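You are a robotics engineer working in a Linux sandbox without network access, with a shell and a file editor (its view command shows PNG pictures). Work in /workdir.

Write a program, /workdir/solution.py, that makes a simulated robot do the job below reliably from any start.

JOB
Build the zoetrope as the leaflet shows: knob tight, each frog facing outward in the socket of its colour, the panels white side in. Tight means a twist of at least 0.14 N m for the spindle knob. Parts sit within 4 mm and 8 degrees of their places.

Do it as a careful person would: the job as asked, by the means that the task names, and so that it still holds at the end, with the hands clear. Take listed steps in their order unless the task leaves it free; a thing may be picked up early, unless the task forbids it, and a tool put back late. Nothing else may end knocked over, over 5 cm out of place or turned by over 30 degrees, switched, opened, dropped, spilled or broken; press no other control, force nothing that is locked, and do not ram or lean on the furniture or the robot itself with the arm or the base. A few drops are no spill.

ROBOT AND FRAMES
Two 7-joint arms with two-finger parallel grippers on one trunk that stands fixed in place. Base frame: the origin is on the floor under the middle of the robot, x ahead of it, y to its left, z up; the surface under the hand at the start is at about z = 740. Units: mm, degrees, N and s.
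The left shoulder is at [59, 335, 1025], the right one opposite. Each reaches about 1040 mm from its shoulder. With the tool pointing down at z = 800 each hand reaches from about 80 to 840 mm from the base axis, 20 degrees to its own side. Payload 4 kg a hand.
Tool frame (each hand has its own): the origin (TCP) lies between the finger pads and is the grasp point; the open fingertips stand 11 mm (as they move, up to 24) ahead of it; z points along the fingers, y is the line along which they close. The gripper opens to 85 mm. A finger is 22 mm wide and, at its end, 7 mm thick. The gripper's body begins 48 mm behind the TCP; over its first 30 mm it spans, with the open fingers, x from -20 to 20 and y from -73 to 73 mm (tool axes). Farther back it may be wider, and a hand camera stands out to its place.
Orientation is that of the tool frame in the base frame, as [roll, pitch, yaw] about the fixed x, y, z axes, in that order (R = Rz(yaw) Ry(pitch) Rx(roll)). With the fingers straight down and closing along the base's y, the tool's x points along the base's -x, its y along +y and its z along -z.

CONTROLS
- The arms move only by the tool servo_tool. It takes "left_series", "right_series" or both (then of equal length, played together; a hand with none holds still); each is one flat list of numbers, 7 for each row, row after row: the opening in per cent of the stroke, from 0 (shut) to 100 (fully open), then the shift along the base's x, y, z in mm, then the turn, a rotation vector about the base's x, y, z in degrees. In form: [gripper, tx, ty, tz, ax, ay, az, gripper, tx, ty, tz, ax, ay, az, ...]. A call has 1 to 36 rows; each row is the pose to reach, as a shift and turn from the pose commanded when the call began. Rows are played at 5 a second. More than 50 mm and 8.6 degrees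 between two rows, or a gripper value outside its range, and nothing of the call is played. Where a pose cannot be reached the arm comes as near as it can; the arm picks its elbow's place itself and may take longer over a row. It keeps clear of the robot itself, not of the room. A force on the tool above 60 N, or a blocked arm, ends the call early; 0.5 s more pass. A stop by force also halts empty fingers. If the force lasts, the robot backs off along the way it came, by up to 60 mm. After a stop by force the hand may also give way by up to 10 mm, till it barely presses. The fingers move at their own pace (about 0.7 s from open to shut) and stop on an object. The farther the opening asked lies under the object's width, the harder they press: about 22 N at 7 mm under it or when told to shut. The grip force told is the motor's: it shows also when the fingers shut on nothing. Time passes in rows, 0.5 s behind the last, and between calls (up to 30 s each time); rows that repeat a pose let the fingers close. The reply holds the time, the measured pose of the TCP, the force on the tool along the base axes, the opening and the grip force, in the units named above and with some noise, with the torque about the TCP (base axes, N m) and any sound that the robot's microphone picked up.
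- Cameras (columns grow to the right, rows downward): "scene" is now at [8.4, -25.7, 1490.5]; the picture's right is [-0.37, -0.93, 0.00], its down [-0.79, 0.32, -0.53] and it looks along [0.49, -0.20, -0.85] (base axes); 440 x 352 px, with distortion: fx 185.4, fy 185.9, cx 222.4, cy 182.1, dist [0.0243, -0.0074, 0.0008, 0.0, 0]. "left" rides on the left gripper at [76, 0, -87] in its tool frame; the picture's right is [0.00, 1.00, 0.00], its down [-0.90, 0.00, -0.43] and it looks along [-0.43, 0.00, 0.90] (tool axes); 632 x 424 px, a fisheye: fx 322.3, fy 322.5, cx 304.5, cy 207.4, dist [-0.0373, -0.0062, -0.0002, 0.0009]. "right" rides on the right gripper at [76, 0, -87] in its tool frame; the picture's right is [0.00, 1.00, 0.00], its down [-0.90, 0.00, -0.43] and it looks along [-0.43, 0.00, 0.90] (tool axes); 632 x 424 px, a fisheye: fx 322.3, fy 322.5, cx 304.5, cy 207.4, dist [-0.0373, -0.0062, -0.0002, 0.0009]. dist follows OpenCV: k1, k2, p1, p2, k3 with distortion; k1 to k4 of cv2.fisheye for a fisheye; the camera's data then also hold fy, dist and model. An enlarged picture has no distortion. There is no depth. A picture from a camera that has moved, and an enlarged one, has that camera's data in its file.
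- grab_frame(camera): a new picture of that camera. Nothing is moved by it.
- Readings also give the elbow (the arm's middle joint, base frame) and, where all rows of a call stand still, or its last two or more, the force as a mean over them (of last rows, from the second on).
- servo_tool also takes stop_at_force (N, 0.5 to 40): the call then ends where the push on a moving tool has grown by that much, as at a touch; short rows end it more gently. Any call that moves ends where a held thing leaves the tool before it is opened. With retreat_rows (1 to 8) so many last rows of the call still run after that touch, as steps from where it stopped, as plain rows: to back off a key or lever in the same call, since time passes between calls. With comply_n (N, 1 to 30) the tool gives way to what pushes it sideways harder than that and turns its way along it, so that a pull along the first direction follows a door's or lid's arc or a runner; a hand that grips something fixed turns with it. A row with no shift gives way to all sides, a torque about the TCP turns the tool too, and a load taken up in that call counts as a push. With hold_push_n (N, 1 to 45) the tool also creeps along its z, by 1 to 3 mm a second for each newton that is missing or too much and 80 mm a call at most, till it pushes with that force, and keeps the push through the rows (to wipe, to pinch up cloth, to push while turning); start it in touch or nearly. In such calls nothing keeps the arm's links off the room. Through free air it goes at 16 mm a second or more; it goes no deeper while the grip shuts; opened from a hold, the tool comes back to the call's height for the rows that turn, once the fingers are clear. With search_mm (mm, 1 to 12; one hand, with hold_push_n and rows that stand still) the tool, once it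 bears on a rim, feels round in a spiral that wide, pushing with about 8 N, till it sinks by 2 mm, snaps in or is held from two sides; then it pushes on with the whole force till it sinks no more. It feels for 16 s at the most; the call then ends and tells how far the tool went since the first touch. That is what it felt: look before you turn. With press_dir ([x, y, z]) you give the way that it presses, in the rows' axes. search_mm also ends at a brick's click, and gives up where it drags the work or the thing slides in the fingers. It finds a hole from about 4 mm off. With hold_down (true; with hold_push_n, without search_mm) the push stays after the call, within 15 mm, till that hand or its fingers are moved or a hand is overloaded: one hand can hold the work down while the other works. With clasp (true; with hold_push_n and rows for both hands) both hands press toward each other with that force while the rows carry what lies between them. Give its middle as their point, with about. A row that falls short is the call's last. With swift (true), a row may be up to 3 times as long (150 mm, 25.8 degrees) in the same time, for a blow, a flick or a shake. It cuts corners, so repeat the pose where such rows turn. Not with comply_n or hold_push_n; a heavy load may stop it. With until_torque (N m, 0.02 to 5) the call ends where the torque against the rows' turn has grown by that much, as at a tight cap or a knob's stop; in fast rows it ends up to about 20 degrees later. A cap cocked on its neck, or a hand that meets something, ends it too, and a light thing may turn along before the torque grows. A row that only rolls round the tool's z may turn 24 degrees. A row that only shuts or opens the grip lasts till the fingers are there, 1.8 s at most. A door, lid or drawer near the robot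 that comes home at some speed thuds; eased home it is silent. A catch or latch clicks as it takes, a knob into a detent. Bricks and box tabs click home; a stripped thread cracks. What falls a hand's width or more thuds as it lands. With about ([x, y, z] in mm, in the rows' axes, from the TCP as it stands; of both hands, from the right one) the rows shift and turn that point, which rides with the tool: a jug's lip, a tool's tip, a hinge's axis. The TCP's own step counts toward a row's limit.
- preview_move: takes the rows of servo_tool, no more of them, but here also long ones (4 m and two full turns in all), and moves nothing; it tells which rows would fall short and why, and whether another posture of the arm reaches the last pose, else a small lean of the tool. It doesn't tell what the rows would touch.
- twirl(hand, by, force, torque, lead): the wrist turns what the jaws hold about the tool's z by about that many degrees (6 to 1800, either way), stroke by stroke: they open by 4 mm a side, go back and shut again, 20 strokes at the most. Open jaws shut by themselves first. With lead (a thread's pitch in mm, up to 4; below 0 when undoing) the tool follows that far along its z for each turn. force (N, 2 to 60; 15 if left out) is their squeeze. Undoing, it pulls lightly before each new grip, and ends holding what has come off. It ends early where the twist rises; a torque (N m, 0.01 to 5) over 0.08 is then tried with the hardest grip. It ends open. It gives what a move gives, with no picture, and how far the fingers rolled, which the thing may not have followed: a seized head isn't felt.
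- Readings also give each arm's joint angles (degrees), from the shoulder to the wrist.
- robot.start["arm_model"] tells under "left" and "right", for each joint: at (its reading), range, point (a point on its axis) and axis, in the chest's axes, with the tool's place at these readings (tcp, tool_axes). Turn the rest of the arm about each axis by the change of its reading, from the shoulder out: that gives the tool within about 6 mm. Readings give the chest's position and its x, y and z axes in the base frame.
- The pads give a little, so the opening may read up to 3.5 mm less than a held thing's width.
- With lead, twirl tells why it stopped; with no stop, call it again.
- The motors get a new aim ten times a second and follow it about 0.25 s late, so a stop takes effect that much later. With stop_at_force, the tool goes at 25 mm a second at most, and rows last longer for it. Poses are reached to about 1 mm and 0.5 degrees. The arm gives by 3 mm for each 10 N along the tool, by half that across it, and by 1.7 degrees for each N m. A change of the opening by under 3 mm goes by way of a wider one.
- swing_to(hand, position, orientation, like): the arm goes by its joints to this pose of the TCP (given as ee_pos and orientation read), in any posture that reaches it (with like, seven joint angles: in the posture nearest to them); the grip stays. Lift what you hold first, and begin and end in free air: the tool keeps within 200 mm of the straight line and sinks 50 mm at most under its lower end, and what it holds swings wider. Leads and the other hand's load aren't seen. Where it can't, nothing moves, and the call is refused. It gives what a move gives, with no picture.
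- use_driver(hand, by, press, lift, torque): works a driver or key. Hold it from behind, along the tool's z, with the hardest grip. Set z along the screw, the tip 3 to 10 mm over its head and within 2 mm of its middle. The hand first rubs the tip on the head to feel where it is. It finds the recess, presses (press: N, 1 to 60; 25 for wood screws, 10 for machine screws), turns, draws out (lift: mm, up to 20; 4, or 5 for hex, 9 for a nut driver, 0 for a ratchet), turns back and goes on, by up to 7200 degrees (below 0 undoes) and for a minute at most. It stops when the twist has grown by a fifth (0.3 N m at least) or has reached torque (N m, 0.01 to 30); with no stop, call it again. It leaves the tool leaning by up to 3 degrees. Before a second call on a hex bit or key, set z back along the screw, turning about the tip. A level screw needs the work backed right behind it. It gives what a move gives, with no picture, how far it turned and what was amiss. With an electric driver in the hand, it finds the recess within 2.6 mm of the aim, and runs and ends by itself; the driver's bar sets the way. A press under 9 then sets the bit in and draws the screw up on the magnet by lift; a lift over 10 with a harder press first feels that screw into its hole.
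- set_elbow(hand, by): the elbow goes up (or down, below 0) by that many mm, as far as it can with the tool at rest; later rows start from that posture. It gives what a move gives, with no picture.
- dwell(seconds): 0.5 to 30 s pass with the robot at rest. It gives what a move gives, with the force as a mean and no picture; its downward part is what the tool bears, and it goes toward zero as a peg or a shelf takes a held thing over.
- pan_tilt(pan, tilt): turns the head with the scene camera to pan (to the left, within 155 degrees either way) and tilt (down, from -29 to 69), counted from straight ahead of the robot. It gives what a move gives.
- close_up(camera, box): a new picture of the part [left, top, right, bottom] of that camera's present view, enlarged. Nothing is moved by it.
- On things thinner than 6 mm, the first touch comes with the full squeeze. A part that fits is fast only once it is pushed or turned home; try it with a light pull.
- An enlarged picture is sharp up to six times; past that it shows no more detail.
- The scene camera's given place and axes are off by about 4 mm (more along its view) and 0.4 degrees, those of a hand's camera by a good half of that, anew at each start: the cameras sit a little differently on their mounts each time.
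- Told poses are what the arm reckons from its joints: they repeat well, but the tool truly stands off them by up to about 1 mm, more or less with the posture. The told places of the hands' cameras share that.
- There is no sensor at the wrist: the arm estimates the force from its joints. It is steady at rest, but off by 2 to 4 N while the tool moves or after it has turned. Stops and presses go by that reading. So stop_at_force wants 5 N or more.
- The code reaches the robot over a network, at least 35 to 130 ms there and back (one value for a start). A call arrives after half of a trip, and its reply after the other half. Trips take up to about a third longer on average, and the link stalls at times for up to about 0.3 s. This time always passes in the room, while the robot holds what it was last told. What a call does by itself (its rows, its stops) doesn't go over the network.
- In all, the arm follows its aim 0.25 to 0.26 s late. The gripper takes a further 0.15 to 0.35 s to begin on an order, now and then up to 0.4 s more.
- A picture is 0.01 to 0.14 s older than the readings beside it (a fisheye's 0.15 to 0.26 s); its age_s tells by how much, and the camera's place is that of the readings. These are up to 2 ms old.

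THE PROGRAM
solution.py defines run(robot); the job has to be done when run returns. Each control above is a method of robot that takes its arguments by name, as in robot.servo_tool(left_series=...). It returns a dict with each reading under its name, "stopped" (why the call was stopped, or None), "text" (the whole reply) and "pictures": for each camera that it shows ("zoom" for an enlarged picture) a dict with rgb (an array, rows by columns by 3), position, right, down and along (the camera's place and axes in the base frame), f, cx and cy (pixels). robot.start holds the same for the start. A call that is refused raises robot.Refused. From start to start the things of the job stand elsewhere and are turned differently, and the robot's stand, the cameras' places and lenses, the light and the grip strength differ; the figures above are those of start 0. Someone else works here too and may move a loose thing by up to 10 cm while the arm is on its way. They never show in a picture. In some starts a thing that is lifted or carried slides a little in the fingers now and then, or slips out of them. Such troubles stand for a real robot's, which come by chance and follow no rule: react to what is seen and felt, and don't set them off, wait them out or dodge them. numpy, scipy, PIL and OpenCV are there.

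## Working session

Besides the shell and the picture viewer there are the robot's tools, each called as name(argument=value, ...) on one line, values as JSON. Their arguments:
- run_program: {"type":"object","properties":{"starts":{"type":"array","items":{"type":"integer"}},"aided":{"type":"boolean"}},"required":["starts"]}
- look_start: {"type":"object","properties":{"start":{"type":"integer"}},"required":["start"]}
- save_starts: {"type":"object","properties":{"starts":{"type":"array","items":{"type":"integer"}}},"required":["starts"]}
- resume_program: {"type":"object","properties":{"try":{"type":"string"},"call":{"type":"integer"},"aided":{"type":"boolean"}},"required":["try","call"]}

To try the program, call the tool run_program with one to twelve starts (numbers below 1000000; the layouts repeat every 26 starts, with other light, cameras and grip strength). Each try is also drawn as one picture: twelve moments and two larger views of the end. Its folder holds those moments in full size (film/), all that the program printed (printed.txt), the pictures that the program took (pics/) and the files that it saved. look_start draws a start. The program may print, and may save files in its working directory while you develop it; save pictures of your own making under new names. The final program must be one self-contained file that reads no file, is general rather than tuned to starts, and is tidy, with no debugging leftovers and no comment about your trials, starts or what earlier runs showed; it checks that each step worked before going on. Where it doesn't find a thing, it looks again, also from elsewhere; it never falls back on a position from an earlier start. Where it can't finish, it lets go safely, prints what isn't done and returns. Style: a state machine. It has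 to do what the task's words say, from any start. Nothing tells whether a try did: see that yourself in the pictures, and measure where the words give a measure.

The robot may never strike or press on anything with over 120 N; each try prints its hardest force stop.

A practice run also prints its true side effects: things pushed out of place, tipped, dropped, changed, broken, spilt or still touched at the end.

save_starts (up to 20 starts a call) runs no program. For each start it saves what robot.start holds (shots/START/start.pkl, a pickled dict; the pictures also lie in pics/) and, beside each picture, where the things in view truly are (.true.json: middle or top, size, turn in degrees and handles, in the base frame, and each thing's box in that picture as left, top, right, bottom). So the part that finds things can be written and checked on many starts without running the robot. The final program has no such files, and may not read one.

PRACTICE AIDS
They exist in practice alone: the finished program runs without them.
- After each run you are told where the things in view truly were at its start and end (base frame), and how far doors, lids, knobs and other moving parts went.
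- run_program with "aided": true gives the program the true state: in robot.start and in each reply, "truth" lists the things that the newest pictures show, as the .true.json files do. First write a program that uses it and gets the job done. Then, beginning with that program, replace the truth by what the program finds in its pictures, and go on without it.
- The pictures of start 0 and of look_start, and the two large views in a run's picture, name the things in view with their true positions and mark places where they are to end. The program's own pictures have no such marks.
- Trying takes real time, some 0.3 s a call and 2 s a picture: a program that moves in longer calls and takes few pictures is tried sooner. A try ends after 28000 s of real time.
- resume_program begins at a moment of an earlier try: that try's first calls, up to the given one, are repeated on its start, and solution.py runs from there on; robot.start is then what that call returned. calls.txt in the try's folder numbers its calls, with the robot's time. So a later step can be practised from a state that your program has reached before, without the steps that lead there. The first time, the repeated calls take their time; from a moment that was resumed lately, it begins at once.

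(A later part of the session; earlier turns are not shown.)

View /workdir/pics/a.png

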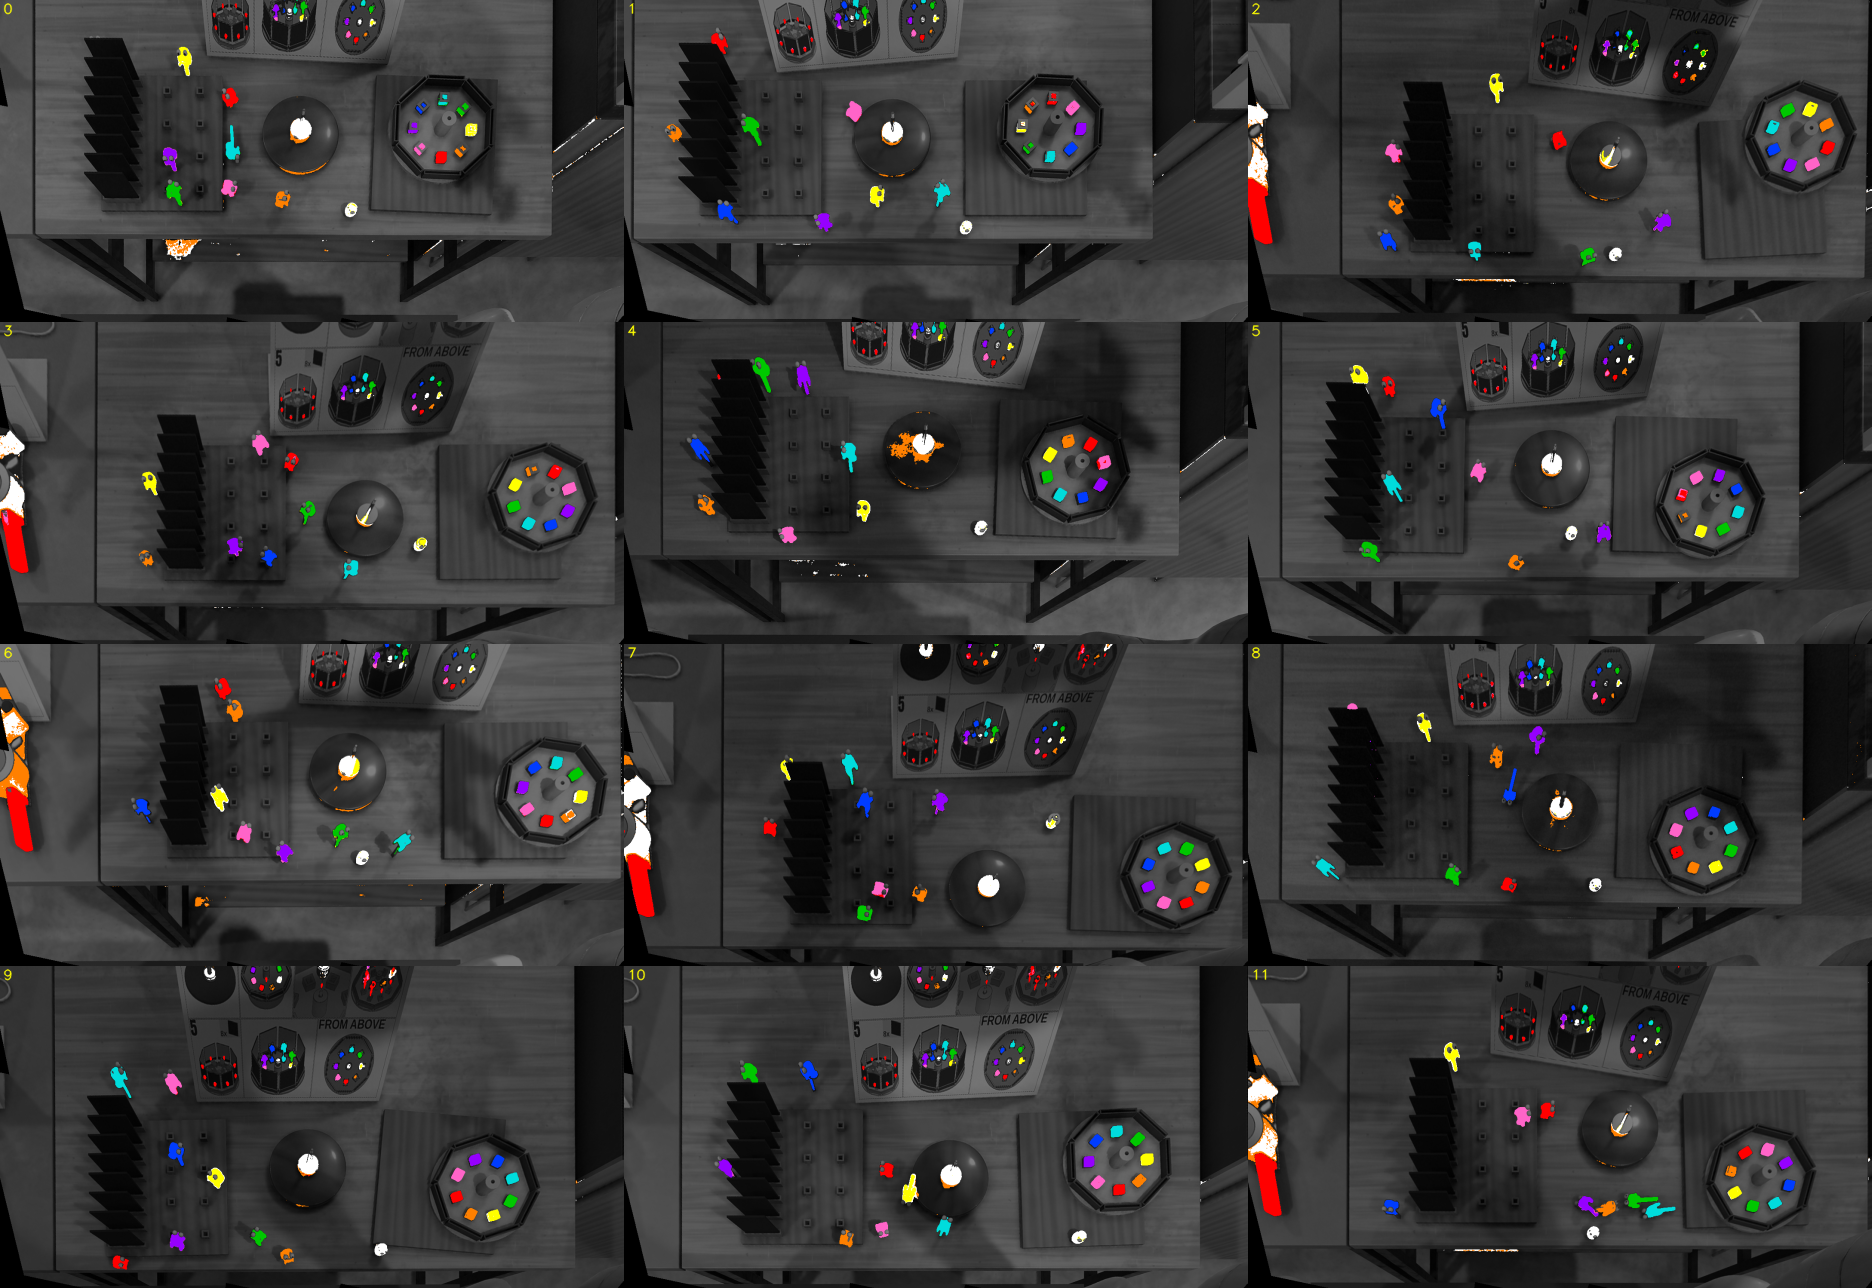

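View /workdir/pics/b.png

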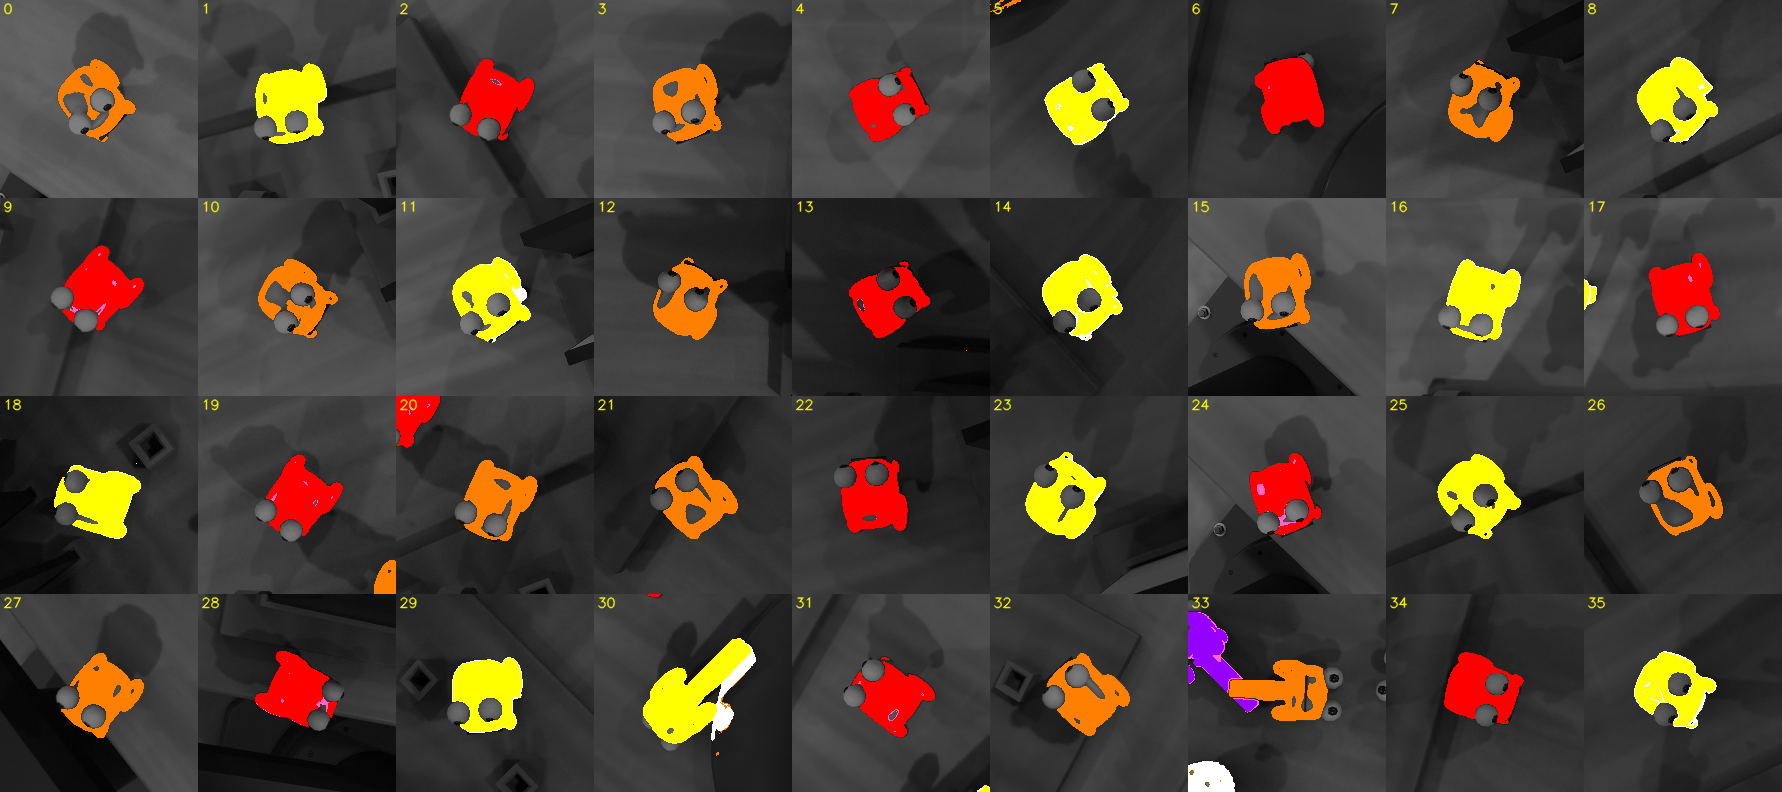

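```bash
cd /workdir && ls -la . src tools && cat src/00_head.py src/10_geometry.py
```

```text
.:
total 72
drwxr-xr-x  9 agent agent  4096 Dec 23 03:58 .
drwxr-xr-x 22 root  root   4096 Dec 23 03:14 ..
drwxr-xr-x  2 agent agent  4096 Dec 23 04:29 __pycache__
drwxr-xr-x  2 agent agent  4096 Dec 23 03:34 pics
drwxr-xr-x 28 agent agent  4096 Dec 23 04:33 runs
drwxr-xr-x 28 agent agent  4096 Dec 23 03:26 shots
-rw-r--r--  1 agent agent 29320 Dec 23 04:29 solution.py
drwxr-xr-x  2 agent agent  4096 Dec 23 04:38 src
drwxr-xr-x  3 agent agent  4096 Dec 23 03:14 start0
drwxr-xr-x  2 agent agent  4096 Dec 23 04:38 tools

src:
total 48
drwxr-xr-x 2 agent agent  4096 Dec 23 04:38 .
drwxr-xr-x 9 agent agent  4096 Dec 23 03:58 ..
-rw-r--r-- 1 agent agent   522 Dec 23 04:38 00_head.py
-rw-r--r-- 1 agent agent 16009 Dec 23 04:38 10_geometry.py
-rw-r--r-- 1 agent agent  2727 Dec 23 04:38 15_colour.py
-rw-r--r-- 1 agent agent  9875 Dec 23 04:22 20_robot.py
-rw-r--r-- 1 agent agent  2141 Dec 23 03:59 30_parts.py

tools:
total 92
drwxr-xr-x 2 agent agent 4096 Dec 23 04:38 .
drwxr-xr-x 9 agent agent 4096 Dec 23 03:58 ..
-rw-r--r-- 1 agent agent 3107 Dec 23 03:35 base.py
-rw-r--r-- 1 agent agent 1534 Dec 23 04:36 c1.py
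-rw-r--r-- 1 agent agent  808 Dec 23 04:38 c2.py
-rw-r--r-- 1 agent agent  196 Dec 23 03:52 cal8.pkl
-rw-r--r-- 1 agent agent  293 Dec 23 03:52 cal8f.pkl
-rw-r--r-- 1 agent agent 2966 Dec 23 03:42 debug.py
-rwxr-xr-x 1 agent agent  214 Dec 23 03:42 exp.sh
-rw-r--r-- 1 agent agent 1624 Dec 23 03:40 fit1.py
-rw-r--r-- 1 agent agent 1901 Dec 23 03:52 fit2.py
-rw-r--r-- 1 agent agent 1276 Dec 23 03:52 fit3.py
-rw-r--r-- 1 agent agent 3900 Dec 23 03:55 fit4.py
-rw-r--r-- 1 agent agent  853 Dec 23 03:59 fit5.py
-rw-r--r-- 1 agent agent  840 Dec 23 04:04 fit6.py
-rw-r--r-- 1 agent agent 3581 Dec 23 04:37 fit7.py
-rw-r--r-- 1 agent agent  937 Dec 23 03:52 g1.py
-rw-r--r-- 1 agent agent 1362 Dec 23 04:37 g2.py
-rw-r--r-- 1 agent agent 1156 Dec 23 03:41 kin.py
-rw-r--r-- 1 agent agent 1842 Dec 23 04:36 lib.py
-rw-r--r-- 1 agent agent  780 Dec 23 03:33 mont.py
-rw-r--r-- 1 agent agent  357 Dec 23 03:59 t1.py
-rw-r--r-- 1 agent agent 1007 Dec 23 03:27 truth.py
"""Builds the zoetrope: platter on the spindle, knob tight, eight frogs, eight panels.

Every part is found in the head camera's survey, measured from close by with a
hand camera, picked up, measured again in the hand, lowered until it is felt to
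be home, and checked in a last picture. The state machine is at the end.
Units are mm, degrees and N.
"""

import copy
import itertools
from collections import namedtuple
from enum import Enum, auto

import cv2
import numpy as np
from scipy.spatial.transform import Rotation
# --------------------------------------------------------------------------
# Frames, cameras and edge fitting
# --------------------------------------------------------------------------

EX, EY, UP = np.eye(3)


def unit(v):
    v = np.asarray(v, float)
    return v / (np.linalg.norm(v, axis=-1, keepdims=True) + 1e-12)


def norm(v):
    return float(np.linalg.norm(v))


def wrap(angle, period=360.0):
    return (angle + period / 2) % period - period / 2


def heading(v):
    return float(np.degrees(np.arctan2(v[1], v[0])))


def level(angle):
    """The level unit vector with this heading."""
    return np.array([np.cos(np.radians(angle)), np.sin(np.radians(angle)), 0.0])


def angle_between(a, b):
    return float(np.degrees(np.arccos(np.clip(unit(a) @ unit(b), -1, 1))))


def turn(vector):
    """The rotation matrix of a rotation vector in degrees."""
    return cv2.Rodrigues(np.radians(np.asarray(vector, float)))[0]


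def turn_vector(matrix):
    return Rotation.from_matrix(matrix).as_rotvec(degrees=True)


class Pose:
    """A rigid transform: axes R (as columns) and origin p."""

    def __init__(self, R=None, p=(0, 0, 0)):
        self.R = np.eye(3) if R is None else np.asarray(R, float)
        self.p = np.array(p, float)

    @staticmethod
    def upright(p, yaw=0.0):
        return Pose(turn(UP * yaw), p)

    def __matmul__(self, other):
        return Pose(self.R @ other.R, self.R @ other.p + self.p)

    def __call__(self, points):
        return np.asarray(points, float) @ self.R.T + self.p

    def inv(self):
        return Pose(self.R.T, -self.R.T @ self.p)

    def shifted(self, by):
        """Shifted in the parent's axes."""
        return Pose(self.R, self.p + by)

    def nudged(self, step):
        """Shifted by step[:3] and turned by step[3:] in its own axes."""
        return self @ Pose(turn(step[3:6]), step[:3])

    def gap(self, other):
        """Distance and angle to another pose."""
        return norm(self.p - other.p), norm(turn_vector(self.R.T @ other.R))

    @property
    def yaw(self):
        return heading(self.R[:, 0])

    @property
    def tilt(self):
        return angle_between(self.R[:, 2], UP)


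def told_camera(picture):
    axes = np.stack([picture["right"], picture["down"], picture["along"]], 1)
    return Pose(Rotation.from_matrix(axes).as_matrix(), picture["position"])


class View:
    """A picture together with the camera that took it."""

    def __init__(self, picture, mount_error=Pose()):
        self.rgb = np.ascontiguousarray(picture["rgb"][..., :3], np.uint8)
        self.told = told_camera(picture)
        self.pose = self.told @ mount_error
        self.focal = np.array([picture["f"], picture.get("fy", picture["f"])], float)
        self.centre = np.array([picture["cx"], picture["cy"]], float)
        self.model = picture.get("model")
        self.dist = np.asarray(picture.get("dist", np.zeros(5)), float)
        self.size = np.array(self.rgb.shape[1::-1])
        self.smooth = cv2.GaussianBlur(self.rgb.astype(np.float32), (0, 0), 0.8)

    def _spread(self, angle):
        """Distance from the picture's centre, over f, of a ray at this angle."""
        k = self.dist
        if self.model == "fisheye":
            a2 = angle * angle
            return angle * (1 + a2 * (k[0] + a2 * (k[1] + a2 * (k[2] + a2 * k[3]))))
        r = np.tan(np.minimum(angle, 1.1 if self.model else 1.55))
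        return r * (1 + r * r * (k[0] + r * r * k[1]))

    def project(self, points):
        q = (np.asarray(points, float) - self.pose.p) @ self.pose.R
        side = np.hypot(q[..., 0], q[..., 1]) + 1e-9
        scale = self._spread(np.arctan2(side, q[..., 2])) / side
        return q[..., :2] * scale[..., None] * self.focal + self.centre

    def rays(self, pixels):
        q = (np.asarray(pixels, float) - self.centre) / self.focal
        r = np.hypot(q[..., 0], q[..., 1]) + 1e-9
        if self.model:
            table = np.linspace(0, 1.4 if self.model == "fisheye" else 1.1, 600)
            angle = np.interp(r, self._spread(table), table)
        else:
            angle = np.arctan(r)
        local = np.concatenate([q * (np.sin(angle) / r)[..., None], np.cos(angle)[..., None]], -1)
        return local @ self.pose.R.T

    def on_level(self, pixels, z):
        """Where the rays of these pixels meet the level plane at height z."""
        rays = self.rays(pixels)
        return self.pose.p + rays * ((z - self.pose.p[2]) / rays[..., 2])[..., None]

    def scale(self, point):
        """Pixels per mm near a point."""
        side = unit(np.cross(np.asarray(point) - self.pose.p, self.pose.R[:, 1]))
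        return norm(self.project(point + side) - self.project(point))

    def shows(self, pixels, margin=3):
        return np.all((pixels >= margin) & (pixels <= self.size - 1 - margin), -1)

    def sample(self, pixels, image=None):
        image = self.smooth if image is None else image
        pixels = np.asarray(pixels, np.float32)
        count = pixels[..., 0].size
        padded = np.zeros((count // 1000 + 1, 1000, 2), np.float32)
        padded.reshape(-1, 2)[:count] = pixels.reshape(-1, 2)
        values = cv2.remap(image, padded, None, cv2.INTER_LINEAR, borderMode=cv2.BORDER_REPLICATE)
        return values.reshape((-1,) + image.shape[2:])[:count].reshape(pixels.shape[:-1] + image.shape[2:])

    def showing(self, mask):
        """The same camera with a mask for its picture."""
        twin = copy.copy(self)
        twin.smooth = cv2.GaussianBlur(np.dstack([mask, mask]).astype(np.float32) * 100, (0, 0), 1.0)
        return twin

    def around(self, point, radius, scale):
        """The part of the picture around a point, with so many pixels per mm there."""
        along = unit(point - self.pose.p)
        right = unit(np.cross(self.pose.R[:, 1], along))
        size = int(2 * radius * scale)
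        return redrawn([self], right, along, scale * norm(point - self.pose.p), [size / 2] * 2, [size] * 2)


def redrawn(views, right, along, focal, centre, size):
    """Views taken from one place, joined into the picture of another camera there."""
    picture = dict(rgb=np.zeros((size[1], size[0], 3), np.uint8), position=views[0].pose.p, right=right,
                   down=np.cross(along, right), along=along, f=focal, cx=centre[0], cy=centre[1])
    grid = np.stack(np.meshgrid(np.arange(size[0]), np.arange(size[1])), -1)
    rays = View(picture).rays(grid)
    inmost = np.zeros(grid.shape[:2])
    for view in views:
        corners = view.rays(view.size * np.array([(0, 0), (0, 1), (1, 0), (1, 1)]))
        near = np.nonzero(rays @ view.pose.R[:, 2] > (corners @ view.pose.R[:, 2]).min())
        pixels = view.project(view.pose.p + rays[near])
        depth = np.minimum(pixels, view.size - 1 - pixels).min(-1)
        better = depth > inmost[near]
        where = near[0][better], near[1][better]
        picture["rgb"][where], inmost[where] = view.sample(pixels[better], view.rgb), depth[better]
    return View(picture)


def meeting_point(views, pixels):
    """The point nearest to one ray from each view."""
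    across = [np.eye(3) - np.outer(ray, ray) for ray in (view.rays(at) for view, at in zip(views, pixels))]
    return np.linalg.solve(sum(across) + 1e-9 * np.eye(3), sum(a @ view.pose.p for a, view in zip(across, views)))


def segment(a, b, count, trim=0.12):
    """Points along a line and their tangents, as an array of n by 2 by 3."""
    a, b = np.asarray(a, float), np.asarray(b, float)
    points = a + np.linspace(trim, 1 - trim, count)[:, None] * (b - a)
    return np.stack([points, np.broadcast_to(unit(b - a), points.shape)], 1)


def rectangle(half_x, half_y, z, count_x, count_y):
    corners = [(half_x, -half_y, z), (half_x, half_y, z), (-half_x, half_y, z), (-half_x, -half_y, z)]
    return np.concatenate([segment(corners[i], corners[(i + 1) % 4], count_x if i % 2 else count_y)
                           for i in range(4)])


def arc(radius, z, count, middle=0.0, span=360.0):
    a = np.radians(middle + span * ((np.arange(count) + 0.5) / count - 0.5))
    points = np.stack([radius * np.cos(a), radius * np.sin(a), np.full(count, float(z))], 1)
    return np.stack([points, np.stack([-np.sin(a), np.cos(a), 0 * a], 1)], 1)


def placed(pose, edges):
    return np.stack([pose(edges[:, 0]), edges[:, 1] @ pose.R.T], 1)


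def globe(count):
    """So many directions, evenly spread."""
    k = np.arange(count) + 0.5
    z, a = 1 - 2 * k / count, k * np.pi * (3 - np.sqrt(5))
    return np.stack([np.sqrt(1 - z * z) * np.cos(a), np.sqrt(1 - z * z) * np.sin(a), z], 1)


def lump(centre, radii, count, power=2.0):
    """Points on an ellipsoid; a higher power makes it more like a box."""
    directions = globe(count)
    return np.add(centre, np.multiply(radii, directions / np.linalg.norm(directions, power, 1, keepdims=True)))


def block(xs, ys, zs):
    return np.array(list(itertools.product(xs, ys, zs)), float)


class Outline:
    """The outline in a view of a convex body, given as points in its own frame."""

    def __init__(self, cloud, pose, view):
        pixels = view.project(pose(cloud))
        corners = cv2.convexHull(pixels.astype(np.float32), returnPoints=False)[:, 0]
        self.pixels, self.points = pixels[corners], cloud[corners]

    def covers(self, pixels, margin=0.0):
        along = unit(np.roll(self.pixels, -1, 0) - self.pixels)
        offset = pixels[:, None] - self.pixels
        return (along[:, 0] * offset[..., 1] - along[:, 1] * offset[..., 0]).min(1) > -margin

    def edges(self, spacing):
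        """Edges along the outline, so many pixels apart."""
        lengths = np.linalg.norm(np.roll(self.pixels, -1, 0) - self.pixels, axis=1)
        marks = np.r_[0, np.cumsum(lengths)]
        part, side = np.modf(np.interp(np.arange(spacing / 2, marks[-1], spacing), marks, np.arange(len(marks))))
        side = side.astype(int)
        steps = (np.roll(self.points, -1, 0) - self.points)[side]
        return np.stack([self.points[side] + part[:, None] * steps, unit(steps)], 1)

    def fill(self, image, value=1):
        return cv2.fillConvexPoly(image, np.round(self.pixels * 16).astype(np.int32), value, shift=4)


def find_edges(view, edges, reach, floor=2.5):
    """Looks across each model edge, up to reach pixels, for a step in colour.

    Returns the pixels found, the edges' normals and which edges were found.
    """
    at = view.project(edges[:, 0])
    along = unit(view.project(edges[:, 0] + 0.2 * edges[:, 1]) - at)
    normal = along[:, ::-1] * [1, -1]
    steps = np.arange(-np.ceil(reach) - 1.5, np.ceil(reach) + 1.75, 0.5)
    lanes = np.array([-2.0, -1.0, 0.0, 1.0, 2.0])
    grid = (at[:, None, None] + steps[None, :, None, None] * normal[:, None, None]
            + lanes[None, None, :, None] * along[:, None, None])
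    profile = view.sample(grid).mean(2)
    slope = np.linalg.norm(profile[:, 2:] - profile[:, :-2], axis=2)
    inner, offsets = slope[:, 1:-1], steps[2:-2]
    peaks = (inner >= slope[:, :-2]) & (inner >= slope[:, 2:]) & (inner > floor)
    merit = peaks * np.sqrt(inner) * np.exp(-0.7 * (offsets / reach) ** 2)
    rows, best = np.arange(len(at)), merit.argmax(1)
    before, peak, after = (slope[rows, best + i] for i in range(3))
    shift = offsets[best] + np.clip(0.25 * (after - before) / (2 * peak - before - after + 1e-6), -0.5, 0.5)
    found = (merit[rows, best] > 0) & view.shows(at, 3 + reach)
    return at + shift[:, None] * normal, normal, found


def solve(residuals, start, rounds=4, soft=None, prior=None):
    """Gauss-Newton fit. Residuals past soft count less; prior holds values near zero."""
    x = np.array(start, float)
    stiffness = np.zeros(len(x)) if prior is None else np.asarray(prior, float) ** 2
    for _ in range(rounds):
        r = residuals(x)
        J = np.stack([(residuals(x + 0.02 * e) - r) / 0.02 for e in np.eye(len(x))], 1)
        weight = np.ones(len(r)) if soft is None else 1 / (1 + (r / soft) ** 2) ** 1.5
        normal = J.T @ (J * weight[:, None]) + np.diag(stiffness + 1e-6)
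        step = np.linalg.solve(normal, -J.T @ (r * weight) - stiffness * x)
        x += step
        if np.abs(step).max() < 0.003:
            break
    return x


def fit_edges(views, model, start, reaches, prior=None):
    """Fits the values x of model(x, view), a set of edges, to the views.

    reaches are the search widths in mm, from coarse to fine. Returns the
    values and the share of the model's edges that lie on edges in the views.
    """
    x = np.array(start, float)
    share = 0.0
    for reach in reaches:
        matches, shown = [], 0
        for view in views:
            edges = model(x, view)
            scale = view.scale(edges[:, 0].mean(0))
            matches.append((view, scale) + find_edges(view, edges, max(2.0, reach * scale)))
            shown += view.shows(view.project(edges[:, 0]), 3 + reach * scale).sum()

        def residuals(values):
            return np.concatenate([
                ((view.project(model(values, view)[ok, 0]) - pixels[ok]) * normal[ok]).sum(1) / scale
                for view, scale, pixels, normal, ok in matches])

        if sum(match[4].sum() for match in matches) < 2 * len(x) + 2:
            return x, 0.0
        grain = 0.7 / min(match[1] for match in matches)
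        x = solve(residuals, x, 4, max(grain, reach * 0.4), prior)
        share = float((np.abs(residuals(x)) < max(0.3, grain)).sum() / max(shown, 1))
    return x, share


LEVEL = (0, 0, 30, 30, 30, 0)
FREE = (0.02,) * 6


def fit_pose(views, edges, pose, reaches, prior=FREE):
    """Refines the pose of a rigid thing. edges(pose, view) gives its edges in its own frame.

    prior tells how firmly each of the six freedoms is held at the given pose.
    """
    step, share = np.zeros(6), 0.0
    for reach in reaches:
        own = {view: edges(pose.nudged(step), view) for view in views}
        seen = [view for view in views if len(own[view])]
        if not seen:
            return pose, 0.0
        step, share = fit_edges(seen, lambda x, view: placed(pose.nudged(x), own[view]), step, [reach], prior)
    return pose.nudged(step), share


def solid(xs, ys, zs, rounding=0.0, frame=Pose()):
    """A box with rounded upright edges, as one row: axes, middle, half sizes, rounding."""
    spans = np.array([xs, ys, zs], float)
    return np.r_[frame.R.ravel(), frame(spans.mean(1)), np.ptp(spans, axis=1) / 2, rounding][None]


def post(radius, low, high):
    return solid((-radius, radius), (-radius, radius), (low, high), radius)


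def moved(pose, solids):
    axes = pose.R @ solids[:, :9].reshape(-1, 3, 3)
    return np.c_[axes.reshape(-1, 9), pose(solids[:, 9:12]), solids[:, 12:]]


def distances(solids, points):
    """How far each point is from each solid; below 0 it is inside."""
    local = (points[None] - solids[:, None, 9:12]) @ solids[:, :9].reshape(-1, 3, 3)
    rounding = solids[:, None, 15]
    x, y, z = np.moveaxis(np.abs(local) - solids[:, None, 12:15], -1, 0)

    def corner(a, b):
        return np.hypot(np.maximum(a, 0), np.maximum(b, 0)) + np.minimum(np.maximum(a, b), 0)

    return corner(corner(x + rounding, y + rounding) - rounding, z)


def balls(xs, ys, zs, radius):
    """Balls that fill a box, as rows of centre and radius."""
    def spread(low, high):
        slack = max(0.0, (high - low) / 2 - radius)
        return (low + high) / 2 + np.linspace(-slack, slack, 1 + int(np.ceil(slack / (0.85 * radius) - 0.05)))

    centres = block(spread(*xs), spread(*ys), spread(*zs))
    return np.c_[centres, np.full(len(centres), radius)]


def clearance(solids, body, pose, enough=40.0):
    """The narrowest gap between solids and a body of balls at this pose, up to enough."""
    centres = pose(body[:, :3])
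    middle = (centres.min(0) + centres.max(0)) / 2
    span = (np.linalg.norm(centres - middle, axis=1) + body[:, 3]).max()
    near = solids[distances(solids, middle[None])[:, 0] < span + enough]
    return float((distances(near, centres) - body[:, 3]).min(initial=enough))
```

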